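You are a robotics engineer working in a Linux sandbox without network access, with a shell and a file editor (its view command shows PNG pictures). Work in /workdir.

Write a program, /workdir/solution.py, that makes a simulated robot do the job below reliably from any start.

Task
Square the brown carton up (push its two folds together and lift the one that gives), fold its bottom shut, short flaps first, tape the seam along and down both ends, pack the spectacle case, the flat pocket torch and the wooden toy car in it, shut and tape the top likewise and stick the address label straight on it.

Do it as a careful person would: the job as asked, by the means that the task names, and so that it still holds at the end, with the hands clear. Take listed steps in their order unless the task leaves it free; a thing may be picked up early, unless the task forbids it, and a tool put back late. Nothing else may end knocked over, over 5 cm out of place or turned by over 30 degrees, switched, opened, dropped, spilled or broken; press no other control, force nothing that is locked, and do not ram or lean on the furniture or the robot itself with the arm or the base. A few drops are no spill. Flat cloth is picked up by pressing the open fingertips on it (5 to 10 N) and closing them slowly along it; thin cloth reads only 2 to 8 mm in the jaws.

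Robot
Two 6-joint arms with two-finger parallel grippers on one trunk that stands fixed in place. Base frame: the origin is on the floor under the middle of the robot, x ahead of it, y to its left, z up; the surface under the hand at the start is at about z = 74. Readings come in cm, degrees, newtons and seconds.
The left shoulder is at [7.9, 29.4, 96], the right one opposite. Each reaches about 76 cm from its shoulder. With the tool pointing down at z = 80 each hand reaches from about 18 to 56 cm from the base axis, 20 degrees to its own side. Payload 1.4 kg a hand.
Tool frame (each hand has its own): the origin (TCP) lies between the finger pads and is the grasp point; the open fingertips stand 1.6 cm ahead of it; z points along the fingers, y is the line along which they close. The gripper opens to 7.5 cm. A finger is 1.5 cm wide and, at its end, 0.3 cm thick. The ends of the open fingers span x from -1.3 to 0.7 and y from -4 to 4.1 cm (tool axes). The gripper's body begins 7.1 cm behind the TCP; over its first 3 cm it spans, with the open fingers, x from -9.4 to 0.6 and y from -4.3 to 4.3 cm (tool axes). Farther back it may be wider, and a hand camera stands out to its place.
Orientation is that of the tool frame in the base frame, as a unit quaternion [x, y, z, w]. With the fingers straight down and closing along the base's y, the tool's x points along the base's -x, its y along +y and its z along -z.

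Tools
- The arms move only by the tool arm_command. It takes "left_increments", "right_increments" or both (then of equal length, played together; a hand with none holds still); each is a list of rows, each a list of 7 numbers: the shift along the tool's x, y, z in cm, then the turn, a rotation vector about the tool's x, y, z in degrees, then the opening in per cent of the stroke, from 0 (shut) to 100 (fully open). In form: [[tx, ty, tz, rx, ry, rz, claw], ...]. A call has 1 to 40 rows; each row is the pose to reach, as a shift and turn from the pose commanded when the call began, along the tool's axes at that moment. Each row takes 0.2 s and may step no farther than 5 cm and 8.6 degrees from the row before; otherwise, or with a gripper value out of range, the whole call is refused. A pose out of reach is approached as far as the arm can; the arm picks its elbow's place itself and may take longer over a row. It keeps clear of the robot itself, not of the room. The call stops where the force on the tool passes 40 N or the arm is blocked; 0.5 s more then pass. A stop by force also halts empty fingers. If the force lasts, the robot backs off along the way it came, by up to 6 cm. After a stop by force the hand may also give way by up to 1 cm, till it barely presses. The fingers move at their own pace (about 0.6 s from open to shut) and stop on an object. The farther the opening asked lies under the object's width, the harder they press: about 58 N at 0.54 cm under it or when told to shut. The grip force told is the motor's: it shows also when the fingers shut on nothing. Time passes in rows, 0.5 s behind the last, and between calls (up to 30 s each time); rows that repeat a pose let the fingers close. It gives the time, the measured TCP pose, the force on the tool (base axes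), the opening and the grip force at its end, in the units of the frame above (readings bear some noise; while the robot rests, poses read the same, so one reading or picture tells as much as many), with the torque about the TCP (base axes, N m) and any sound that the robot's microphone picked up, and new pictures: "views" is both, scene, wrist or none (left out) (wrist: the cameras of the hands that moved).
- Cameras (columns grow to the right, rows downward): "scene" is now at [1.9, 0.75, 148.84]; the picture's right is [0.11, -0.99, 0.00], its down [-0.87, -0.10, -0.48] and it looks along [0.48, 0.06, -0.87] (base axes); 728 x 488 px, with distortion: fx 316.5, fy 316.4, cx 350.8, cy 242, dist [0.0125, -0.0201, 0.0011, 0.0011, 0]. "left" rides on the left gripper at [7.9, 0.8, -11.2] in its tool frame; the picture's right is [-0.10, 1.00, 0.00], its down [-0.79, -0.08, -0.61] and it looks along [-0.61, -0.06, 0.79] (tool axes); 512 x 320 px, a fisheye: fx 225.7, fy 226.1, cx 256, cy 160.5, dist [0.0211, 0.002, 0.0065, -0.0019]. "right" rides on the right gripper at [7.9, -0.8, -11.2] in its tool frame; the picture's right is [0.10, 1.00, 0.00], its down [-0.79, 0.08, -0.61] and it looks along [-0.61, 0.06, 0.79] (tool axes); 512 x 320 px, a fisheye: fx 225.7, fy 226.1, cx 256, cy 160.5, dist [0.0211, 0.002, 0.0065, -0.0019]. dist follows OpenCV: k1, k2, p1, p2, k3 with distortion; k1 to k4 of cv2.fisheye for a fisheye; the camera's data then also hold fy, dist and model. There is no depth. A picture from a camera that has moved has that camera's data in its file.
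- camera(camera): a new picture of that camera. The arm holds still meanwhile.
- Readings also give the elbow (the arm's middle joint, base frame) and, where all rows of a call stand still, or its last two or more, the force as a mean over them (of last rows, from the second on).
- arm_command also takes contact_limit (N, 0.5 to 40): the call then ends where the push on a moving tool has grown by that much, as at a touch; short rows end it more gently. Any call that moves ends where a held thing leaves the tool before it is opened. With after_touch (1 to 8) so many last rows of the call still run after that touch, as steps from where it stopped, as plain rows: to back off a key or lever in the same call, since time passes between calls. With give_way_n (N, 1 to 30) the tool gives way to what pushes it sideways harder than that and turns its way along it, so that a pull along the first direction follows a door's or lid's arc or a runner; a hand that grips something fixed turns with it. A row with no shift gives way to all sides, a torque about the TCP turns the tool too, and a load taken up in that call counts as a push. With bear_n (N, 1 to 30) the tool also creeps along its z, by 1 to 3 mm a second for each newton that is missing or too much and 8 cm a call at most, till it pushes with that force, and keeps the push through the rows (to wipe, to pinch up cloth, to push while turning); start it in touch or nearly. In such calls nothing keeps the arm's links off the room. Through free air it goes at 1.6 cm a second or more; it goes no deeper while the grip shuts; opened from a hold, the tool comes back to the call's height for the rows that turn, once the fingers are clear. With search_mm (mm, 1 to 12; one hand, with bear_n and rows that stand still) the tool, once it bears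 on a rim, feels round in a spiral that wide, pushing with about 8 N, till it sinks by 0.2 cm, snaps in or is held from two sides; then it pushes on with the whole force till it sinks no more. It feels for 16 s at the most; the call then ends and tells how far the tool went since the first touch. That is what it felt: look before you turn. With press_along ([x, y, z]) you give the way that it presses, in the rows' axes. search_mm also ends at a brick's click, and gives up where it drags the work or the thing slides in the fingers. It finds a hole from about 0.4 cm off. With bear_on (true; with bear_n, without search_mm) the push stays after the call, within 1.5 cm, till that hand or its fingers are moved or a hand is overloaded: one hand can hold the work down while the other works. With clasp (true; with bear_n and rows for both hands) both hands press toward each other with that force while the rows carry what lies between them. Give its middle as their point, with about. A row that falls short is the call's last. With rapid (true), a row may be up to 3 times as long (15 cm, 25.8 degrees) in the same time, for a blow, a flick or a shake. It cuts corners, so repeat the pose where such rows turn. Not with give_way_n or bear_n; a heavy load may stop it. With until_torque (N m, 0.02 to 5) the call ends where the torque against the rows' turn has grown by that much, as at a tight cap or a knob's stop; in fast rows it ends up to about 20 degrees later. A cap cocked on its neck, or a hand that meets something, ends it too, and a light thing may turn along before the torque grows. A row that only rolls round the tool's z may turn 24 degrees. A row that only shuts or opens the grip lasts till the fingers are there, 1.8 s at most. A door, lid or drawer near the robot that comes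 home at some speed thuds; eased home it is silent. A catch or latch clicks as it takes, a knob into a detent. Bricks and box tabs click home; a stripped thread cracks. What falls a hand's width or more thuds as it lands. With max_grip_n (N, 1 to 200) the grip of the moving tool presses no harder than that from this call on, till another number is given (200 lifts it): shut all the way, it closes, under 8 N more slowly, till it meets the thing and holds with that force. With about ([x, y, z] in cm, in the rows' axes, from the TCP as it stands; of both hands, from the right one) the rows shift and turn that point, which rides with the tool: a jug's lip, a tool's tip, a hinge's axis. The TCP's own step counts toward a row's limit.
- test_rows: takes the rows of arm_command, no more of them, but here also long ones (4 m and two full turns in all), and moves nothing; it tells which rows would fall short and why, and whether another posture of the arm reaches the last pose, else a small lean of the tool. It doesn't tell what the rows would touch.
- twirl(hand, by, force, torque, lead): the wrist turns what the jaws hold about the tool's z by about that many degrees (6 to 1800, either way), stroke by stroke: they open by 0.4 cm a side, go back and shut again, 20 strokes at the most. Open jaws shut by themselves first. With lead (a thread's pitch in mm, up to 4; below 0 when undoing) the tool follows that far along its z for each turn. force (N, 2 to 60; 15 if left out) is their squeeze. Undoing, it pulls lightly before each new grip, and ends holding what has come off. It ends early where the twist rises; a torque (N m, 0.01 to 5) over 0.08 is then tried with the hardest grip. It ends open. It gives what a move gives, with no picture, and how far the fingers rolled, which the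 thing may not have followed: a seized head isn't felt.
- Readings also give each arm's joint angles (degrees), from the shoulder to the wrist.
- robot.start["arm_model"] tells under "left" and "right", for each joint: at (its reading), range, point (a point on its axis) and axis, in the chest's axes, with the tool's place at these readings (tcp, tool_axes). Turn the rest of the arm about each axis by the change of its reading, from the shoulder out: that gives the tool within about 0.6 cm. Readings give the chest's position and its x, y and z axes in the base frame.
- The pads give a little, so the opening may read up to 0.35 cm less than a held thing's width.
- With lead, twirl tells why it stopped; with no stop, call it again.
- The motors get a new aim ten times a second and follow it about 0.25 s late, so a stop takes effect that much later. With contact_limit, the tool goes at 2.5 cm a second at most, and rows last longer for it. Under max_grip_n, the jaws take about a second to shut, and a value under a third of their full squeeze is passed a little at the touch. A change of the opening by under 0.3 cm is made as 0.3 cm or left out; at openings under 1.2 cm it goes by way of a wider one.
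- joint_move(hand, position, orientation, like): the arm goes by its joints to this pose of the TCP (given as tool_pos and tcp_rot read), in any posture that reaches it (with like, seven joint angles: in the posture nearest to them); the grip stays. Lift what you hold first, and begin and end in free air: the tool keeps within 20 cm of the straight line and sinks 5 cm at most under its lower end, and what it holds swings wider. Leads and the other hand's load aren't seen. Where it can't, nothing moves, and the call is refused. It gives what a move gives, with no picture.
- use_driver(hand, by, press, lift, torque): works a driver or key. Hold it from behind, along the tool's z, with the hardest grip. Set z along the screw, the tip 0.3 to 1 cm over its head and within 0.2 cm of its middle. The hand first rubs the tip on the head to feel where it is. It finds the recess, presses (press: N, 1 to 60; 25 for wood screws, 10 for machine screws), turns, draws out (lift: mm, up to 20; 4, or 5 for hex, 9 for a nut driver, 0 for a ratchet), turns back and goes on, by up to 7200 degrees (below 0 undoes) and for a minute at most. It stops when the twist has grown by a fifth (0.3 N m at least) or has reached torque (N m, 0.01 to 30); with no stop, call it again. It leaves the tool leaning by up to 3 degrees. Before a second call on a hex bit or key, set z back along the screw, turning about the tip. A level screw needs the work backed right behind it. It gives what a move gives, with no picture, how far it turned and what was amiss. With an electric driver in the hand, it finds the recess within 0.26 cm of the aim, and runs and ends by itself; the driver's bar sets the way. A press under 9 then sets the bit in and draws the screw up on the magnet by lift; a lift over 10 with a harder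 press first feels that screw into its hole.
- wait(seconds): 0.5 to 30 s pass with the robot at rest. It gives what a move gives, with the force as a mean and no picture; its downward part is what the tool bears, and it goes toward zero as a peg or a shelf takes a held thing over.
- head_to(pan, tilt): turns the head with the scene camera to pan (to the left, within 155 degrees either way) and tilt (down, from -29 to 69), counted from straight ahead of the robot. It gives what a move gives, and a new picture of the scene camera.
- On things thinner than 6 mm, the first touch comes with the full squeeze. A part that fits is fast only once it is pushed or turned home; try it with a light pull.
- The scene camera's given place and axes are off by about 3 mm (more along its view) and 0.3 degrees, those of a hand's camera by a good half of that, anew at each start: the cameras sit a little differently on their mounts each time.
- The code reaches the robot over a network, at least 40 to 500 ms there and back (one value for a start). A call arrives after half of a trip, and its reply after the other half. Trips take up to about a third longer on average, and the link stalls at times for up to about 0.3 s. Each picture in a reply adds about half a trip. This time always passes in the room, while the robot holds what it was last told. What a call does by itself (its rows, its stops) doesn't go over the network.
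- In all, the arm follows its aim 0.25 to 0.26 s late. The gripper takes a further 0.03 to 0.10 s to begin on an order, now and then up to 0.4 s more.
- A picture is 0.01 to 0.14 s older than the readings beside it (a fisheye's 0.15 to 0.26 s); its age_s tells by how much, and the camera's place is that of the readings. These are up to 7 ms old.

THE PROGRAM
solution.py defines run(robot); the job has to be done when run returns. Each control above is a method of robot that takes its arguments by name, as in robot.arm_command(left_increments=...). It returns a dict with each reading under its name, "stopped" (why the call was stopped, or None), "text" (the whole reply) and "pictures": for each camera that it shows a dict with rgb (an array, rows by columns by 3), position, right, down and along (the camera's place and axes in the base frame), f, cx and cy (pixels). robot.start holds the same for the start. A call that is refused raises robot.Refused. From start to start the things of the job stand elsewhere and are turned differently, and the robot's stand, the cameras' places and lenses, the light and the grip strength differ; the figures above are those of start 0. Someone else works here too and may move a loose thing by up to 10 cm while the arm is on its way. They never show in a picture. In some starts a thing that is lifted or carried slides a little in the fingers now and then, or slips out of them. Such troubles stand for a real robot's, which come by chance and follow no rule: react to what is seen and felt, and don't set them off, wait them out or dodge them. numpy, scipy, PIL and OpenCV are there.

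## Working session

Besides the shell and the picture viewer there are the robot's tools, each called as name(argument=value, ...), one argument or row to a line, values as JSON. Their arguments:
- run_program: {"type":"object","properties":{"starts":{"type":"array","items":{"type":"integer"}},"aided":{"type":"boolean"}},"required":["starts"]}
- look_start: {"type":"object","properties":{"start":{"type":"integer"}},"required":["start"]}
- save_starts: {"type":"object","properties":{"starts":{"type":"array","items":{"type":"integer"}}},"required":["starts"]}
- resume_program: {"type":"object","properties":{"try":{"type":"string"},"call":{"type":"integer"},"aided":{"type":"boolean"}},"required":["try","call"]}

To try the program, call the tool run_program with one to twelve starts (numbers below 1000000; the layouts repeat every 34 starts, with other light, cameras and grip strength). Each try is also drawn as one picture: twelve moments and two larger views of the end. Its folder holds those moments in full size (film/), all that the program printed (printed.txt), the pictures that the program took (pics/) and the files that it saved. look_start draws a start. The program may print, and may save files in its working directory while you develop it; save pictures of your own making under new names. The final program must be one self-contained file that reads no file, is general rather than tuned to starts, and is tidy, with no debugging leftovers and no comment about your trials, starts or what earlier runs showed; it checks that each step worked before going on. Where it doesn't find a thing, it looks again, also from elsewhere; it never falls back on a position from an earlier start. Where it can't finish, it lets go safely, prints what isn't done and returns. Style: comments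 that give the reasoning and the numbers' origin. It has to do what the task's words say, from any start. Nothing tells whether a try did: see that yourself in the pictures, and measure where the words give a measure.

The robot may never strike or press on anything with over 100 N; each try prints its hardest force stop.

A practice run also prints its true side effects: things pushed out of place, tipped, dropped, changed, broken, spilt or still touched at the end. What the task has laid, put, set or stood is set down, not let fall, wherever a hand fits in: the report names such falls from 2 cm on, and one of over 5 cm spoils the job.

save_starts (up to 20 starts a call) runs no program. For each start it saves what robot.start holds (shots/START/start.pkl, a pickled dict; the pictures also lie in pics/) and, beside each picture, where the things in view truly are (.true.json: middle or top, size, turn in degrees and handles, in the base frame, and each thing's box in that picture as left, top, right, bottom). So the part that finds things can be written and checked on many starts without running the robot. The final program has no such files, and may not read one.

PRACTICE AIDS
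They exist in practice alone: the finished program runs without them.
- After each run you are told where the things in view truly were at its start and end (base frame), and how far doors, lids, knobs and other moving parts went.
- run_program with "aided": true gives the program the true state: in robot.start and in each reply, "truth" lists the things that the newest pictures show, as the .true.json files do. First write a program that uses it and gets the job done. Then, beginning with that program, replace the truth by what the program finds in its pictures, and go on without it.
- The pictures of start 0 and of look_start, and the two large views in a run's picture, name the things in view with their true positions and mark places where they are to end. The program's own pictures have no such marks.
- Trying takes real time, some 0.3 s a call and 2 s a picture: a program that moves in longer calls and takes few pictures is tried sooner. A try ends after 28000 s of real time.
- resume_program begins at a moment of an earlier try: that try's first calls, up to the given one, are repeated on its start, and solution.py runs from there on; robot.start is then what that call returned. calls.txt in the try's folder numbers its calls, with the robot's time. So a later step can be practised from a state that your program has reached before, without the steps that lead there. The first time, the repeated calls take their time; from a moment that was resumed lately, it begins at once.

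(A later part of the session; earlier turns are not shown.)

```bash
cd /workdir && cat src/geo.py src/model.py
```

```text
import itertools
import math
from collections import namedtuple
from functools import lru_cache, partial

import numpy as np
import cv2
from scipy.optimize import minimize
from scipy.spatial.transform import Rotation as Rot

X, Y, Z = np.eye(3)
HANDS = ("left", "right")


def vec(*v):
    return np.array(v, float)


def cos(deg):
    return math.cos(math.radians(deg))


def sin(deg):
    return math.sin(math.radians(deg))


def acos(c):
    return math.degrees(math.acos(max(-1.0, min(1.0, c))))


def unit(v):
    v = np.asarray(v, float)
    return v / math.sqrt(v @ v)


def cross(a, b):
    return vec(a[1] * b[2] - a[2] * b[1], a[2] * b[0] - a[0] * b[2], a[0] * b[1] - a[1] * b[0])


def rot(axis, deg):
    """Rotation matrix about an axis."""
    (x, y, z), c, s = unit(axis).tolist(), cos(deg), sin(deg)
    t = 1 - c
    return np.array([[c + x * x * t, x * y * t - z * s, x * z * t + y * s],
                     [x * y * t + z * s, c + y * y * t, y * z * t - x * s],
                     [x * z * t - y * s, y * z * t + x * s, c + z * z * t]])


def rotvec(R):
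    return Rot.from_matrix(R).as_rotvec(degrees=True)


def from_rotvec(v):
    return Rot.from_rotvec(np.array(v, float), degrees=True).as_matrix()


def frame(z, y=None, x=None):
    """Axes (as columns) from the z axis and a hint for y or x."""
    z = unit(z)
    if y is not None:
        y = unit(y - z * np.dot(y, z))
        return np.column_stack([cross(y, z), y, z])
    x = unit(x - z * np.dot(x, z))
    return np.column_stack([x, cross(z, x), z])


def heading(deg):
    return vec(cos(deg), sin(deg), 0)


def bearing(v):
    return math.degrees(math.atan2(v[1], v[0]))


def wrap(deg, period=360):
    return (deg + period / 2) % period - period / 2


def pose(p, R=np.eye(3)):
    T = np.eye(4)
    T[:3, :3], T[:3, 3] = R, p
    return T


def inv(T):
    return pose(-T[:3, :3].T @ T[:3, 3], T[:3, :3].T)


def apply(T, pts):
    return np.asarray(pts, float) @ T[:3, :3].T + T[:3, 3]


def shifted(T, d):
    return pose(T[:3, 3] + d, T[:3, :3])


def turned(T, axis, deg, about):
    """The pose T after a turn about an axis through a point."""
    R = rot(axis, deg)
    return pose(about + R @ (T[:3, 3] - about), R @ T[:3, :3])


def gap(A, B):
    """Distance (cm) and angle (degrees) between two poses."""
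    return np.linalg.norm(A[:3, 3] - B[:3, 3]), acos((np.sum(A[:3, :3] * B[:3, :3]) - 1) / 2)


def blend(A, B, t):
    turn = from_rotvec(rotvec(A[:3, :3].T @ B[:3, :3]) * t)
    return pose(A[:3, 3] * (1 - t) + B[:3, 3] * t, A[:3, :3] @ turn)


DOWN = frame(-Z, y=Y)

# ---------------------------------------------------------------- kinematics
# Link lengths from arm_model. The angles here are the same for both arms: yaw, shoulder,
# elbow, wrist pitch, wrist yaw, roll; all zero is upper arm upright and tool straight ahead.
BASE = {"left": vec(6, 30, 96), "right": vec(6, -30, 96)}
UPPER, FORE, WRIST, TOOL = vec(0, 0, 26.4), vec(24.5, 0, 6), vec(7.4, 0, 0), vec(16.63, 0, -4.4)
TOOL_AXES = frame(X, y=Y)
Q_LO, Q_HI = vec(-148, -88, -88, -88, -88, -118), vec(148, 118, 85, 88, 88, 118)


def angles_of(hand, reading):
    a, side = reading, (1 if hand == "right" else -1)
    return vec(side * a[0], a[1], a[3] - 90, a[4], -side * (a[5] - 90), side * a[6])


def chain(hand, q):
    """Tool pose and the places of shoulder, elbow, wrist pitch and wrist yaw joints."""
    R = rot(Z, q[0])
    pts = [BASE[hand] + R @ vec(2, 0, 0)]
    for a, link in zip(q[1:4], (UPPER, FORE, WRIST)):
        R = R @ rot(Y, a)
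        pts.append(pts[-1] + R @ link)
    R = R @ rot(Z, q[4]) @ rot(X, q[5])
    return pose(pts[-1] + R @ TOOL, R @ TOOL_AXES), np.array(pts)


def solve(hand, T):
    """Joint angles (elbow up) for a tool pose, and the room in degrees to the nearest limit."""
    R = T[:3, :3] @ TOOL_AXES.T
    w = T[:3, 3] - R @ TOOL - BASE[hand]
    yaw = bearing(w)
    M = rot(Z, -yaw) @ R
    pitch, swing, roll = bearing((M[0, 0], -M[2, 0])), 90 - acos(M[1, 0]), bearing((M[1, 1], -M[1, 2]))
    r = math.hypot(w[0], w[1]) - 2 - WRIST[0] * cos(pitch)
    h = w[2] + WRIST[0] * sin(pitch)
    a, b, d = UPPER[2], math.hypot(*FORE), math.hypot(r, h)
    shoulder = bearing((h, r)) - acos((d * d + a * a - b * b) / (2 * a * d))
    elbow = acos((d * d - a * a - b * b) / (2 * a * b)) - bearing((FORE[2], FORE[0]))
    q = vec(yaw, shoulder, elbow, wrap(pitch - shoulder - elbow), swing, roll)
    # A nearly straight elbow counts as a limit too: 1 cm of reach is worth 5 degrees.
    return q, min((q - Q_LO).min(), (Q_HI - q).min(), 5 * (a + b - 0.3 - d))


# ---------------------------------------------------------------- cameras
class View:
    """One picture with its camera model."""

    def __init__(self, pic):
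        self.rgb = np.ascontiguousarray(pic["rgb"])
        self.T = pose(pic["position"], np.column_stack([pic["right"], pic["down"], pic["along"]]))
        u, _, vt = np.linalg.svd(self.T[:3, :3])
        self.T[:3, :3] = u @ vt
        self.K = np.array([[pic["f"], 0, pic["cx"]], [0, pic.get("fy", pic["f"]), pic["cy"]], [0, 0, 1.0]])
        self.dist = np.array(pic.get("dist", np.zeros(5)), float)
        self.fisheye = pic.get("model") == "fisheye"

    def project(self, pts):
        c = apply(inv(self.T), pts)
        x, y, z = c[..., 0], c[..., 1], c[..., 2]
        k = self.dist
        if self.fisheye:
            r = np.hypot(x, y) + 1e-9
            t = np.arctan2(r, z)
            s = t * (1 + k[0] * t**2 + k[1] * t**4 + k[2] * t**6 + k[3] * t**8) / r
            u, v = x * s, y * s
        else:
            z = np.maximum(z, 1e-3)
            x, y = np.clip(x / z, -1.6, 1.6), np.clip(y / z, -1.6, 1.6)
            r2 = x * x + y * y
            s = 1 + k[0] * r2 + k[1] * r2**2 + k[4] * r2**3
            u = x * s + 2 * k[2] * x * y + k[3] * (r2 + 2 * x * x)
            v = y * s + k[2] * (r2 + 2 * y * y) + 2 * k[3] * x * y
        return np.stack([u * self.K[0, 0] + self.K[0, 2], v * self.K[1, 1] + self.K[1, 2]], -1)

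    def rays(self, px):
        px = np.asarray(px, float).reshape(-1, 1, 2)
        if self.fisheye:
            n = (px[:, 0] - self.K[:2, 2]) / np.diag(self.K)[:2]
            s = np.linalg.norm(n, axis=1) + 1e-9
            t, k = s.copy(), self.dist
            for _ in range(6):
                t = s / (1 + k[0] * t**2 + k[1] * t**4 + k[2] * t**6 + k[3] * t**8)
            d = np.column_stack([n * (np.sin(t) / s)[:, None], np.cos(t)])
        else:
            n = cv2.undistortPoints(px, self.K, self.dist)[:, 0]
            d = np.column_stack([n, np.ones(len(n))])
            d /= np.linalg.norm(d, axis=1)[:, None]
        return d @ self.T[:3, :3].T

    def on_plane(self, px, point, normal=Z):
        d, o = self.rays(px), self.T[:3, 3]
        return o + d * (np.dot(point - o, normal) / (d @ normal))[:, None]

    def warp(self, origin, du, dv, size, image=None):
        """Square-on picture of a plane: pixel (i, j) shows origin + i * du + j * dv."""
        i, j = np.meshgrid(np.arange(size[0]), np.arange(size[1]))
        px = self.project(origin + i[..., None] * du + j[..., None] * dv).astype(np.float32)
        return cv2.remap(self.rgb if image is None else image, px[..., 0], px[..., 1], cv2.INTER_LINEAR)


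def jacobian(hand, q):
    """Rows: TCP shift (cm) and turn (rad) for a radian of each joint."""
    T, pts = chain(hand, q)
    R = rot(Z, q[0])
    side = R @ Y
    axes = [Z, side, side, side, R @ rot(Y, q[1] + q[2] + q[3]) @ Z, T[:3, 2]]
    points = [BASE[hand], *pts, pts[3]]
    return np.array([[*cross(a, T[:3, 3] - p), *a] for a, p in zip(axes, points)]).T


# Stiffness of the joints (N m / rad), fitted to the lag and the force read while pressing.
STIFFNESS = vec(300, 280, 200, 15, 14, 10.3)


def loaded(hand, T, *pushes):
    """The command under which the soft arm stands at T while it exerts each (force, point)."""
    q = solve(hand, T)[0]
    J = jacobian(hand, q)
    torque = sum(J[:3].T @ force + J[3:].T @ cross(at - T[:3, 3], force) for force, at in pushes) / 100
    return chain(hand, q + np.degrees(torque / STIFFNESS))[0]


# ---------------------------------------------------------------- shapes
TABLE = 74.0
TIP = vec(-0.3, 0, 1.6)  # middle of the finger ends in the tool frame


class Block:
    """A box in the room: the pose of its middle and its half sizes."""

    def __init__(self, T, size):
        self.T, self.half = T, np.asarray(size, float) / 2

    def distance(self, pts):
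        d = np.abs((pts - self.T[:3, 3]) @ self.T[:3, :3]) - self.half
        return np.linalg.norm(np.maximum(d, 0), axis=-1) + np.minimum(d.max(-1), 0)

    def balls(self, radius=1.5):
        """Balls that roughly fill the block."""
        radius = min(radius, *self.half)
        rows = [np.linspace(radius - h, h - radius, int(np.ceil(h / 2))) if h > 2 else [0] for h in self.half]
        middles = apply(self.T, list(itertools.product(*rows)))
        return np.column_stack([middles, np.full(len(middles), radius)])


def filled(blocks):
    return np.vstack([block.balls() for block in blocks])


# The plate that carries the arms and the mast of the head, measured in the scene picture.
TRUNK = [Block(pose([3.5, 0, 87]), (22, 86, 5)), Block(pose([-3, 0, 120]), (8, 8, 62))]

# Balls (x, y, z, radius) that cover a finger, with y counted from its pad, and the rest of a hand.
FINGER = np.array([[0.3, 0.15, 1.35, 0.25], [-1, 0.15, 1.35, 0.25], [0.1, 0.5, -1.5, 0.5], [-3.1, 0.5, -1.5, 0.5],
                   [-0.3, 1.0, -4.8, 1.0], [-4.4, 1.0, -4.8, 1.0], [-8.4, 1.0, -5.2, 1.0]])
FINGER_ENDS = [0, 1, 2, 7, 8, 9]
PALM = np.array([[x, y, -8.3, 1.4] for x in (-0.6, -4.4, -8.2) for y in (-3.1, 0, 3.1)]
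                + [[-4.4, 0, -12.5, 3.6], [-4.4, 0, -16.6, 4.0], [3, 0, -11.8, 1.0], [8.2, 0, -11.8, 2.4]])


def balls(hand, q, opening=0.0):
    """Balls that cover the hand and the arm, in the base frame."""
    T, joints = chain(hand, q)
    finger = FINGER + vec(0, opening / 2, 0, 0)
    local = np.vstack([finger, finger * vec(1, -1, 1, 1), PALM])
    shoulder, elbow, wrist = joints[:3]
    motor = joints[3] + 7 * rot(Z, q[0]) @ rot(Y, sum(q[1:4])) @ Z
    arm = [[*motor, 3.3], [*wrist, 4.5], [*elbow, 5.5]] + [[*(elbow + (wrist - elbow) * t), 4.5] for t in (0.25, 0.5, 0.75)]
    arm += [[*(shoulder + (elbow - shoulder) * t), 4.0] for t in (0.5, 0.75)]
    return np.vstack([np.column_stack([apply(T, local[:, :3]), local[:, 3]]), arm])


def room(b, blocks):
    """Least distance between balls and blocks."""
    return min([(k.distance(b[:, :3]) - b[:, 3]).min() for k in blocks], default=99.0)


def apart(a, b):
    """Least distance between two sets of balls."""
    return (np.linalg.norm(a[:, None, :3] - b[None, :, :3], axis=-1) - a[:, None, 3] - b[None, :, 3]).min()


def own_room(hand, b):
    """Distance of the hand and wrist from the trunk and from the arm's own shoulder and upper arm.

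    The robot wants 2 cm more between the trunk and the forearm, which is square.
    """
    own = np.vstack([b[-2:], [[*BASE[hand], 6.0]]])
    return min(room(b[:-6], TRUNK), room(b[-5:-2], TRUNK) - 2, apart(b[:-6], own))


# The carton's inner sizes, the length of its flaps and the card's thickness. The creases of the
# short flaps lie one card lower than those of the long ones, which are to lie on top.
LENGTH, WIDTH, HEIGHT, FLAP, CARD = 22.0, 16.0, 10.1, 8.0, 0.35


class Carton:
    """The carton: x runs along the seam and z toward the end that is worked on.

    Its sides are counted round z from +x on, so that 0 and 2 are the short ones. The flaps' angles
    are 0 when open and 90 when shut; None stands for an end that is taped or of no interest.
    """

    def __init__(self, T, shear=90, upper=(0, 0, 0, 0), lower=(0, 0, 0, 0)):
        self.T, self.shear, self.upper, self.lower = T, shear, upper, lower
        self.middle, self.seam, self.axis = T[:3, 3], T[:3, 0], T[:3, 2]
        self.across = rot(self.axis, shear) @ self.seam

    def but(self, **changes):
        return Carton(**{**dict(T=self.T, shear=self.shear, upper=self.upper, lower=self.lower), **changes})

    def side(self, k):
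        """Middle of a wall's inner face, the way along it, the way out of it, and its length."""
        sign = 1 if k < 2 else -1
        if k % 2:
            p, along, length = self.across * WIDTH / 2, -self.seam, LENGTH
        else:
            p, along, length = self.seam * LENGTH / 2, self.across, WIDTH
        return self.middle + sign * p, sign * along, sign * cross(along, self.axis), length

    def flap(self, k, angle, end=1):
        """Middle of a flap's crease, the way from there to its edge, and the way out of its outer face."""
        p, _, out, _ = self.side(k)
        up = end * self.axis
        crease = p + up * (HEIGHT / 2 - (0 if k % 2 else 0.4))
        return crease, up * cos(angle) - out * sin(angle), out * cos(angle) + up * sin(angle)

    def hinge(self, k, angle=None):
        """The frame of an upper flap: x runs along its crease, z from there toward its edge."""
        crease, edge, face = self.flap(k, self.upper[k] if angle is None else angle)
        return pose(crease + CARD / 2 * face, frame(edge, x=self.side(k)[1]))

    def folded(self, k, angle):
        return self.but(upper=(*self.upper[:k], angle, *self.upper[k + 1:]))

    def on_flap(self, k, angle, reach, along=0.0, above=0.0):
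        """A point on or above the outer face of an upper flap."""
        crease, edge, face = self.flap(k, angle)
        return crease + reach * edge + along * self.side(k)[1] + (CARD + above) * face

    def blocks(self, held=None):
        """The walls and the open flaps, without an upper flap that is held."""
        found = []
        for k in range(4):
            p, along, out, length = self.side(k)
            found.append(Block(pose(p + out * CARD / 2, frame(out, x=along)), (length, HEIGHT, CARD)))
            for end, angles in ((1, self.upper), (-1, self.lower)):
                if angles is not None and (end, k) != (1, held):
                    crease, edge, face = self.flap(k, angles[k], end)
                    middle = crease + edge * FLAP / 2 + face * CARD / 2
                    found.append(Block(pose(middle, frame(face, x=along)), (length, FLAP, CARD)))
        return found

    def panels(self):
        """The corners of each wall, open flap and shut end."""
        found = []
        for k in range(4):
            p, along, out, length = self.side(k)
            ends = np.outer((-1, 1), along * length / 2)
            found.append(np.vstack([p + out * CARD + ends + e * self.axis * HEIGHT / 2 for e in (1, -1)]))
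            for end, angles in ((1, self.upper), (-1, self.lower)):
                if angles is not None:
                    crease, edge, face = self.flap(k, angles[k], end)
                    found.append(np.vstack([crease + face * CARD + ends * 0.97 + r * edge for r in (0, FLAP)]))
        walls = np.vstack(found[::len(found) // 4])
        for end, angles in ((1, self.upper), (-1, self.lower)):
            if angles is None:
                found.append(walls[end * (walls - self.middle) @ self.axis > 0] + end * CARD * self.axis)
        return found

    def moved(self, shift=0 * Z, yaw=0.0):
        return self.but(T=shifted(turned(self.T, Z, yaw, self.middle), shift))

    def resting(self, above=0.0):
        """The same carton with its lowest point on the table, or so far above it."""
        return self.moved((TABLE + above - np.vstack(self.panels())[:, 2].min()) * Z)

    def hull(self):
        """Solid blocks round the body and round the flaps of each end, for moves through free air."""
        found = [Block(self.T, (LENGTH + 2 * CARD + WIDTH * abs(cos(self.shear)), WIDTH + 2 * CARD, HEIGHT))]
        for end, angles in ((1, self.upper), (-1, self.lower)):
            if angles is not None:
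                height = FLAP * max(0.05, max(cos(a) for a in angles))
                wider = 2 * FLAP * max(0, sin(-min(angles)))
                size = (2 * found[0].half[0] + wider, 2 * found[0].half[1] + wider, height)
                found.append(Block(self.T @ pose([0, 0, end * (HEIGHT + height) / 2]), size))
        return found
```

```bash
cd /workdir && cat src/arms.py src/steps1.py
```

```text
# ---------------------------------------------------------------- moving
class Failed(Exception):
    """A step did not work and the job cannot go on."""


class Stopped(Failed):
    """A move ended early: the hand met something, or lost what it held."""


class Missed(Failed):
    """A thing was not where the hand went for it."""


def differ(A, B, shift, turn):
    """Whether two poses are more than so many centimetres or degrees apart."""
    return max(np.divide(gap(A, B), (shift, turn))) > 1


def other(hand):
    return HANDS[hand == "left"]


def tip_at(p, R):
    """The tool pose that has the finger ends at p."""
    return pose(p - R @ TIP, R)


def pointing(p, pitch, azimuth, roll=0):
    """Finger ends at p, pointing down by pitch. With no roll the jaws are level and the camera is below."""
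    z = heading(azimuth) * cos(pitch) - Z * sin(pitch)
    return tip_at(p, frame(z, y=heading(azimuth + 90)) @ rot(Z, roll))


def drawn_back(T, by):
    return T @ pose([0, 0, -by])


def steps(A, B, step, turn):
    d, a = gap(A, B)
    return max(1, int(np.ceil(max(d / step, a / turn) - 1e-6)))


ARMS_APART = 1.5  # the robot itself refuses to bring its arms closer than about this
Plan = namedtuple("Plan", "score choice way")


def feasible(plan, what, least=-1.0):
    """The balls round the hand are generous, so a plan may cut into them a little."""
    if plan.score < least:
        raise Failed("found no way to " + what)
    return plan


class Arms:
    """Turns poses in the base frame into rows, and keeps track of what was commanded."""

    def __init__(self, robot):
        self.robot, self.heard = robot, []
        self.note(robot.start)
        self.aim = {h: self.at(h) for h in HANDS}
        self.opening = {h: self.width(h) for h in HANDS}
        self.load = {h: np.zeros((0, 4)) for h in HANDS}  # balls round a held thing, in the tool frame
        self.blocks = {}
        self.random = np.random.default_rng(0)

    def note(self, reply):
        if "left_tool_pos" in reply:
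            self.now = reply
        self.heard += reply.get("text", "").partition("heard:")[2].split("\n")[0].replace(",", " ").split()
        return reply

    def call(self, name, **args):
        return self.note(getattr(self.robot, name)(**args))

    def at(self, hand):
        return pose(self.now[hand + "_tool_pos"], Rot.from_quat(self.now[hand + "_tcp_rot"]).as_matrix())

    def tip(self, hand):
        return apply(self.at(hand), TIP)

    def width(self, hand):
        return self.now[hand + "_grip_width"]

    def force(self, hand):
        return vec(*self.now[hand + "_ft_force"])

    def play(self, paths, **options):
        """One row for each pose."""
        count = max(map(len, paths.values()))
        paths = {h: p + p[-1:] * (count - len(p)) for h, p in paths.items()}
        for i in range(0, count, 40):
            for h, path in paths.items():
                moves = [inv(self.aim[h]) @ T for T in path[i:i + 40]]
                claw = float(np.clip(self.opening[h] / 0.075, 0, 100))
                options[h + "_increments"] = [[*M[:3, 3].tolist(), *rotvec(M[:3, :3]).tolist(), claw] for M in moves]
            reply = self.call("arm_command", **options)
            for h, path in paths.items():
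                short = reply["stopped"] or h + " hand out of reach" in reply["text"]
                self.aim[h] = self.at(h) if short else path[i:i + 40][-1]
            if reply["stopped"]:
                raise Stopped("a move was stopped: %s" % reply["stopped"])

    def glide(self, left=(), right=(), step=2.5, turn=7, hold=0, **options):
        """Straight moves through the given poses, both hands in step."""
        ways = {h: list(w) for h, w in zip(HANDS, (left, right)) if len(w)}
        paths, last = {h: [] for h in ways}, dict(self.aim)
        for i in range(max(map(len, ways.values()))):
            goals = {h: w[min(i, len(w) - 1)] for h, w in ways.items()}
            n = max(steps(last[h], T, step, turn) for h, T in goals.items())
            for h, T in goals.items():
                paths[h] += [blend(last[h], T, (k + 1) / n) for k in range(n)]
            last = goals
        self.play({h: p + p[-1:] * hold for h, p in paths.items()}, **options)

    def move(self, hand, *way, **options):
        self.glide(**{hand: way}, **options)

    def jaws(self, hand, opening, **options):
        self.opening[hand] = opening
        self.play({hand: [self.aim[hand]] * 3}, **options)

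    def ahead(self, hand, T):
        """The command that brings the hand to T if it lags as it does now."""
        return T @ inv(self.at(hand)) @ self.aim[hand]

    def settle(self, goals, within=0.25, axes=(1, 1, 1), turn=False):
        """Makes up for the soft joints' lag till the readings are at the goals. Gives the lag by hand."""
        if turn:
            self.glide(**{h: [self.ahead(h, T)] for h, T in goals.items()})
        for _ in range(2):
            errors = {h: (T[:3, 3] - self.at(h)[:3, 3]) * axes for h, T in goals.items()}
            if max(np.linalg.norm(e) for e in errors.values()) < within:
                break
            self.glide(**{h: [shifted(self.aim[h], np.clip(e, -1.5, 1.5))] for h, e in errors.items()})
        return {h: self.aim[h][:3, 3] - T[:3, 3] for h, T in goals.items()}

    def feel(self, hands, way, force=5.0, step=0.3, farthest=3.0):
        """Edges the hands on till each meets something. Gives where their finger ends then read.

        The hands must have come that way already, so that the joints' friction is in the first reading. Steps are
        short since an upright hand is as stiff as 30 N a centimetre.
        """
        before = {h: self.force(h) @ way for h in hands}
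        going = list(hands)
        for _ in range(int(farthest / step)):
            self.glide(**{h: [shifted(self.aim[h], step * way)] for h in going})
            going = [h for h in going if before[h] - self.force(h) @ way < force]
            if not going:
                break
        return {h: self.tip(h) for h in hands}

    def body(self, hand):
        """Balls round an arm where it is now."""
        return self.shape(hand, solve(hand, self.at(hand))[0])

    def shape(self, hand, q, opening=None):
        """Balls round an arm and what it holds."""
        b = balls(hand, q, self.opening[hand] if opening is None else opening)
        load = self.load[hand]
        if len(load):
            b = np.vstack([np.column_stack([apply(chain(hand, q)[0], load[:, :3]), load[:, 3]]), b])
        return b

    def shapes(self, hand, way, opening=None):
        return [self.shape(hand, solve(hand, T)[0], w) for T, w in zip(way, np.broadcast_to(opening, len(way)))]

    def clearance(self, hand, q, mate=None, skip=()):
        b = self.shape(hand, q)
        blocks = [k for name, ks in self.blocks.items() if name not in skip for k in ks]
        free = min(room(b, blocks), (b[:, 2] - b[:, 3]).min() - TABLE, own_room(hand, b))
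        return free if mate is None else min(free, apart(b, mate) - ARMS_APART)

    def route(self, hand, goal, keep=3.0):
        """Joint angles along a free way to a pose: straight if possible, else by two random trees."""
        mate = self.body(other(hand))
        ends = [np.clip(solve(hand, T)[0], Q_LO + 0.5, Q_HI - 0.5) for T in (self.aim[hand], goal)]
        tight = [self.clearance(hand, q, mate) for q in ends]
        places = [chain(hand, q)[0][:3, 3] for q in ends]

        def free(q):
            # Less room has to do close to an end that has less itself.
            p = chain(hand, q)[0][:3, 3]
            need = min([keep] + [c - 0.9 / keep + 0.15 * np.linalg.norm(p - e) for c, e in zip(tight, places)])
            return self.clearance(hand, q, mate) > need

        def joined(a, b):
            n = int(np.abs((b - a) * vec(1, 1, 0.8, 0.5, 0.5, 0.4)).max() / 2) + 1
            return all(free(a + (b - a) * k / n) for k in sorted(range(1, n + 1), key=lambda k: -(k & -k)))

        if joined(*ends):
            return ends
        trees = [[(q, None)] for q in ends]
        for tree, T in zip(trees, (self.aim[hand], goal)):
            # From a tight spot, the way out is mostly upward or backward.
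            for q, margin in (solve(hand, shifted(drawn_back(T, back), up * Z)) for back in (0, 6) for up in (5, 14)):
                if margin > 0 and joined(tree[0][0], q):
                    tree.append((q, tree[0]))
        lo = np.maximum(np.minimum(*ends) - 50, vec(-100, -60, -70, -80, -75, -112))
        hi = np.minimum(np.maximum(*ends) + 50, vec(100, 80, 80, 84, 75, 112))
        for k in range(1200):
            mine, theirs = trees[k % 2], trees[1 - k % 2]
            target = theirs[k // 2][0] if k < 2 * len(theirs) and k < 10 else self.random.uniform(lo, hi)
            near = min(mine, key=lambda node: np.linalg.norm(node[0] - target))
            q = near[0] + (target - near[0]) * min(1, 35 / np.linalg.norm(target - near[0]))
            if not joined(near[0], q):
                continue
            mine.append((q, near))
            meet = min(theirs, key=lambda node: np.linalg.norm(node[0] - q))
            if joined(q, meet[0]):
                halves = [[], []]
                for half, node in zip(halves, (mine[-1], meet) if k % 2 == 0 else (meet, mine[-1])):
                    while node:
                        half.append(node[0])
                        node = node[1]
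                way = halves[0][::-1] + halves[1]
                for _ in range(40):
                    i, j = sorted(self.random.choice(len(way) - 1, 2))
                    a, b = (way[n] + (way[n + 1] - way[n]) * self.random.uniform() for n in (i, j))
                    if i < j and joined(a, b):
                        way[i + 1:j + 1] = [a, b]
                return way
        if keep > 1:
            return self.route(hand, goal, keep / 2)
        raise Failed("found no free way for the %s arm" % hand)

    def travel(self, hand, goal, step=4.0, turn=8.0):
        """A move through free air, round whatever is known to stand there."""
        for _ in range(3):
            self.play({hand: self.rows_to(hand, goal, step, turn)})
            # No friction or load drags a hand this far: the robot has cut a move short, and its aim is not the one noted here.
            if not differ(self.at(hand), goal, *((4.5, 13) if len(self.load[hand]) else (1.1, 5))):
                return
            self.aim[hand] = self.at(hand)
        raise Failed("the %s arm does not get through" % hand)

    def rows_to(self, hand, goal, step, turn):
        way = self.route(hand, goal)
        fine = [chain(hand, a + (b - a) * t)[0] for a, b in zip(way, way[1:])
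                for t in np.linspace(0, 1, int(np.abs(b - a).max() * 1.5) + 2)[1:]][:-1] + [goal]
        path, last = [], self.aim[hand]
        for T, after in zip(fine, fine[1:] + [None]):
            if after is None or steps(last, after, step, turn) > 1:
                n = steps(last, T, step, turn)
                path += [blend(last, T, (k + 1) / n) for k in range(n)]
                last = T
        return path

    def rate(self, hand, way, opening=None, skip=(), work=None, mates=None, floor=-99.0):
        """The least room along a way, in cm; 5 degrees to a joint's limit count as 1 cm.

        For each pose, opening may give the jaws' width, work the blocks that the finger ends work on,
        and mates the other arm's balls.
        """
        blocks = [k for name, ks in self.blocks.items() if name not in skip for k in ks]
        worst, solved, held = 99.0, [], len(self.load[hand])
        for T in way:
            q, margin = solve(hand, T)
            worst = min(worst, margin / 5)
            if worst <= floor:
                return worst
            solved.append(q)
        for i, (q, width) in enumerate(zip(solved, np.broadcast_to(opening, len(way)))):
            b = self.shape(hand, q, width)
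            # The finger ends are meant to touch; what lies behind them may come close, if it must.
            rest = np.delete(b[held:], FINGER_ENDS, 0)
            near = min(room(rest, work[i] if work else ()), (rest[:, 2] - rest[:, 3]).min() - TABLE)
            worst = min(worst, room(b, blocks), own_room(hand, b), 2.5 * near)
            if mates:
                worst = min(worst, apart(b, mates[i]) - ARMS_APART)
            if worst <= floor:
                break
        return worst

    def choose(self, hand, make, choices, cost=None, enough=3.0, **rating):
        """Of the ways that make() gives for the choices (if any), the one with the most room, less its cost."""
        best = Plan(-99.0, None, None)
        priced = [(cost(*choice) if cost else 0, choice) for choice in itertools.product(*choices)]
        for price, choice in sorted(priced, key=lambda entry: entry[0]):
            way = make(*choice) if enough - price > best.score else None
            if way:
                score = min(enough, self.rate(hand, way, floor=best.score + price, **rating)) - price
                if score > best.score:
                    best = Plan(score, choice, way)
        return best

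    def choose_both(self, make, choices, **options):
        """Ways that the two hands can go at the same time; choices and ways are given by hand."""
        alone = {h: self.choose(h, partial(make, h), choices, **options) for h in HANDS}
        best = Plan(-99.0, None, None)
        if min(plan.score for plan in alone.values()) <= best.score:
            return best
        for first in HANDS:
            score, choice, way = alone[first]
            second = other(first)
            mates = self.shapes(first, way, options.get("opening"))
            mate = self.choose(second, partial(make, second), choices, mates=mates, **options)
            if min(score, mate.score) > best.score:
                best = Plan(min(score, mate.score), {first: choice, second: mate.choice}, {first: way, second: mate.way})
            if best.score >= min(plan.score for plan in alone.values()):
                break
        return best


# ---------------------------------------------------------------- keeping track
# Both arms turned out to the sides, and head poses (pan, tilt). From the first, the whole table shows.
PARKED = {hand: chain(hand, vec(yaw, -5, 5, 80, 0, 0))[0] for hand, yaw in zip(HANDS, (82, -82))}
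HEAD_POSES = [(-12, 58), (20, 55), (-40, 55), (-12, 40)]
OPEN = 7.5


class Job(Arms):
    """The arms, and what is known about the things on the table."""

    def __init__(self, robot):
        super().__init__(robot)
        self.places, self.colours, self.head = {}, {}, None
        self.outline = self.carton = self.bench = self.gun_home = self.gun_spot = None
        self.reserved = np.zeros((0, 4))  # balls round what the coming moves will sweep over

    def put(self, name, T):
        self.places[name], self.blocks[name] = T, KINDS[name].blocks(T)

    def remove(self, name):
        self.places.pop(name, None)
        self.blocks.pop(name, None)

    def put_carton(self, carton):
        self.remove("carton")
        self.carton, self.blocks["carton"] = carton, carton.hull()

    def reserve(self, spheres=np.zeros((0, 4))):
        self.reserved = spheres[spheres[:, 2] - spheres[:, 3] < TABLE + 8]

    def others(self, *names):
        return [block for name, blocks in self.blocks.items() if name not in names for block in blocks]

    def inside_edge(self, points):
        """How far the points all are within the table's edge."""
        return min(cv2.pointPolygonTest(self.outline, (float(p[0]), float(p[1])), True) for p in points)

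    def park(self, *hands):
        for hand in hands:
            if gap(self.aim[hand], PARKED[hand])[0] > 1:
                self.travel(hand, PARKED[hand])

    def look(self, camera="scene", head=HEAD_POSES[0]):
        if camera == "scene" and head != self.head:
            reply, self.head = self.call("head_to", pan=head[0], tilt=head[1]), head
        else:
            reply = self.call("camera", camera=camera)
        pic = reply["pictures"][camera]
        colour = table_colour(pic["rgb"])
        if colour is not None:
            self.colours[camera] = colour
        if not self.colours:
            raise Failed("cannot see the table")
        colour = self.colours.get(camera, next(iter(self.colours.values())))
        return Sight(pic, colour, self.at(camera)[:3, 3] if camera in HANDS else None)

    def find(self, name, sight):
        """Looks for a thing where no other one is known to be. Tells whether it showed."""
        known = self.places.get(name)
        if sight.fisheye:
            allowed = sight.draw([prism(known, circle(0, 0, 32), 0, 0)]) > 0
        else:
            allowed = grown(sight.draw([prism(pose(TABLE * Z), self.outline[:, 0], 0, 0)]), 3)
        solids = [solid for n, T in self.places.items() if n != name for solid in KINDS[n].solids(T)]
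        if solids:
            allowed &= ~grown(sight.draw(solids), 3)
        T = KINDS[name].find(sight, allowed)
        if T is not None:
            # The goods are the same from either end: keep the end that was meant.
            turn = 180 if name in GOODS and known is not None and T[:3, 0] @ known[:3, 0] < 0 else 0
            self.put(name, T @ pose(0 * Z, rot(Z, turn)))
        return T is not None

    def search(self, *names):
        """Looks for things with the head, from pose to pose and with the free arms out of the way."""
        self.park(*[hand for hand in HANDS if not len(self.load[hand])])
        for head in HEAD_POSES:
            sight = self.look(head=head)
            if self.outline is None:
                self.outline = sight.table()
            names = [name for name in names if not self.find(name, sight)]
            if not names:
                return
        raise Failed("cannot find the " + ", ".join(names))

    def see_carton(self, guess, shear=0, around=1.5):
        """Fits the carton's place on the table, and its shear within so many degrees. None if it doesn't fit."""
        def model(x, y, yaw, more=0):
            return guess.but(shear=guess.shear + more).moved(vec(x, y, 0), yaw).resting()

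        for head in HEAD_POSES[:3]:
            sight = self.look(head=head)
            hidden = sight.behind(np.vstack([self.body(hand) for hand in HANDS]), 0.7) & ~sight.mask("table")
            score = np.where(sight.mask("card", "tape"), 1.0, np.where(hidden | sight.mask("red", "blue", "lime"), 0.0, -1.0))
            shifts = np.linspace(-around, around, 2 * int(around / 2.5) + 1)
            shears = [(more,) for more in np.linspace(-shear, shear, 5)] if shear else [()]
            starts = [(x, y, 0, *more) for x in shifts for y in shifts for more in shears]
            found, share, against = sight.fit(score, lambda *p: model(*p).panels(), starts, (2, 2, 8, 10)[:len(starts[0])])
            drawn = sight.draw(model(*found).panels())
            known = [solid for name, T in self.places.items() for solid in KINDS[name].solids(T)]
            beside = sight.mask("card") & grown(drawn, 20) & ~grown(drawn | sight.draw(known), 2)
            if TRACE: print("      fit %.2f %.2f %.3f" % (share, against, beside.sum() / drawn.sum()))
            if share > 0.4 and against < 0.08 and beside.sum() < 0.06 * drawn.sum():
                self.put_carton(model(*found))
                return self.carton
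        return self.see_carton(guess, shear, 10) if around < 10 else None


def choose_bench(job):
    """Where the carton is to stand for folding and taping.

    By the joints' ranges, the right hand can draw the tape gun along a seam that heads -57 degrees through (46, -23)
    while the left one holds the flaps; nearer to the robot, the seam has to be farther right and more across.
    The place gives way to the table's edge, the feeder and the leaflet.
    """
    def place(nearer, aside, turn):
        return lying(46 - nearer, -23 - 0.4 * nearer + aside, -57 - 0.7 * nearer + turn)

    def worth(nearer, aside, turn):
        body = Block(place(nearer, aside, turn) @ pose(10 * Z), (LENGTH + 0.7, WIDTH + 0.7, 20))
        free = room(body.balls(), job.blocks["label"] + job.blocks["leaflet"])
        edge = job.inside_edge(corners(body))
        return min(free, 6) + 2 * min(edge, 1) - 0.25 * abs(nearer) - 0.3 * abs(aside) - 0.2 * abs(turn)

    return place(*max(itertools.product(range(-3, 9), (-4, -2, 0, 2, 4), (-5, 0, 5)), key=lambda choice: worth(*choice)))


def bench_room(job):
    """The part of the table that the carton takes up at the bench, with room for shearing it and for the tape gun."""
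    return Block(job.bench @ pose(-1.5 * X), (41, 23, 40))
```

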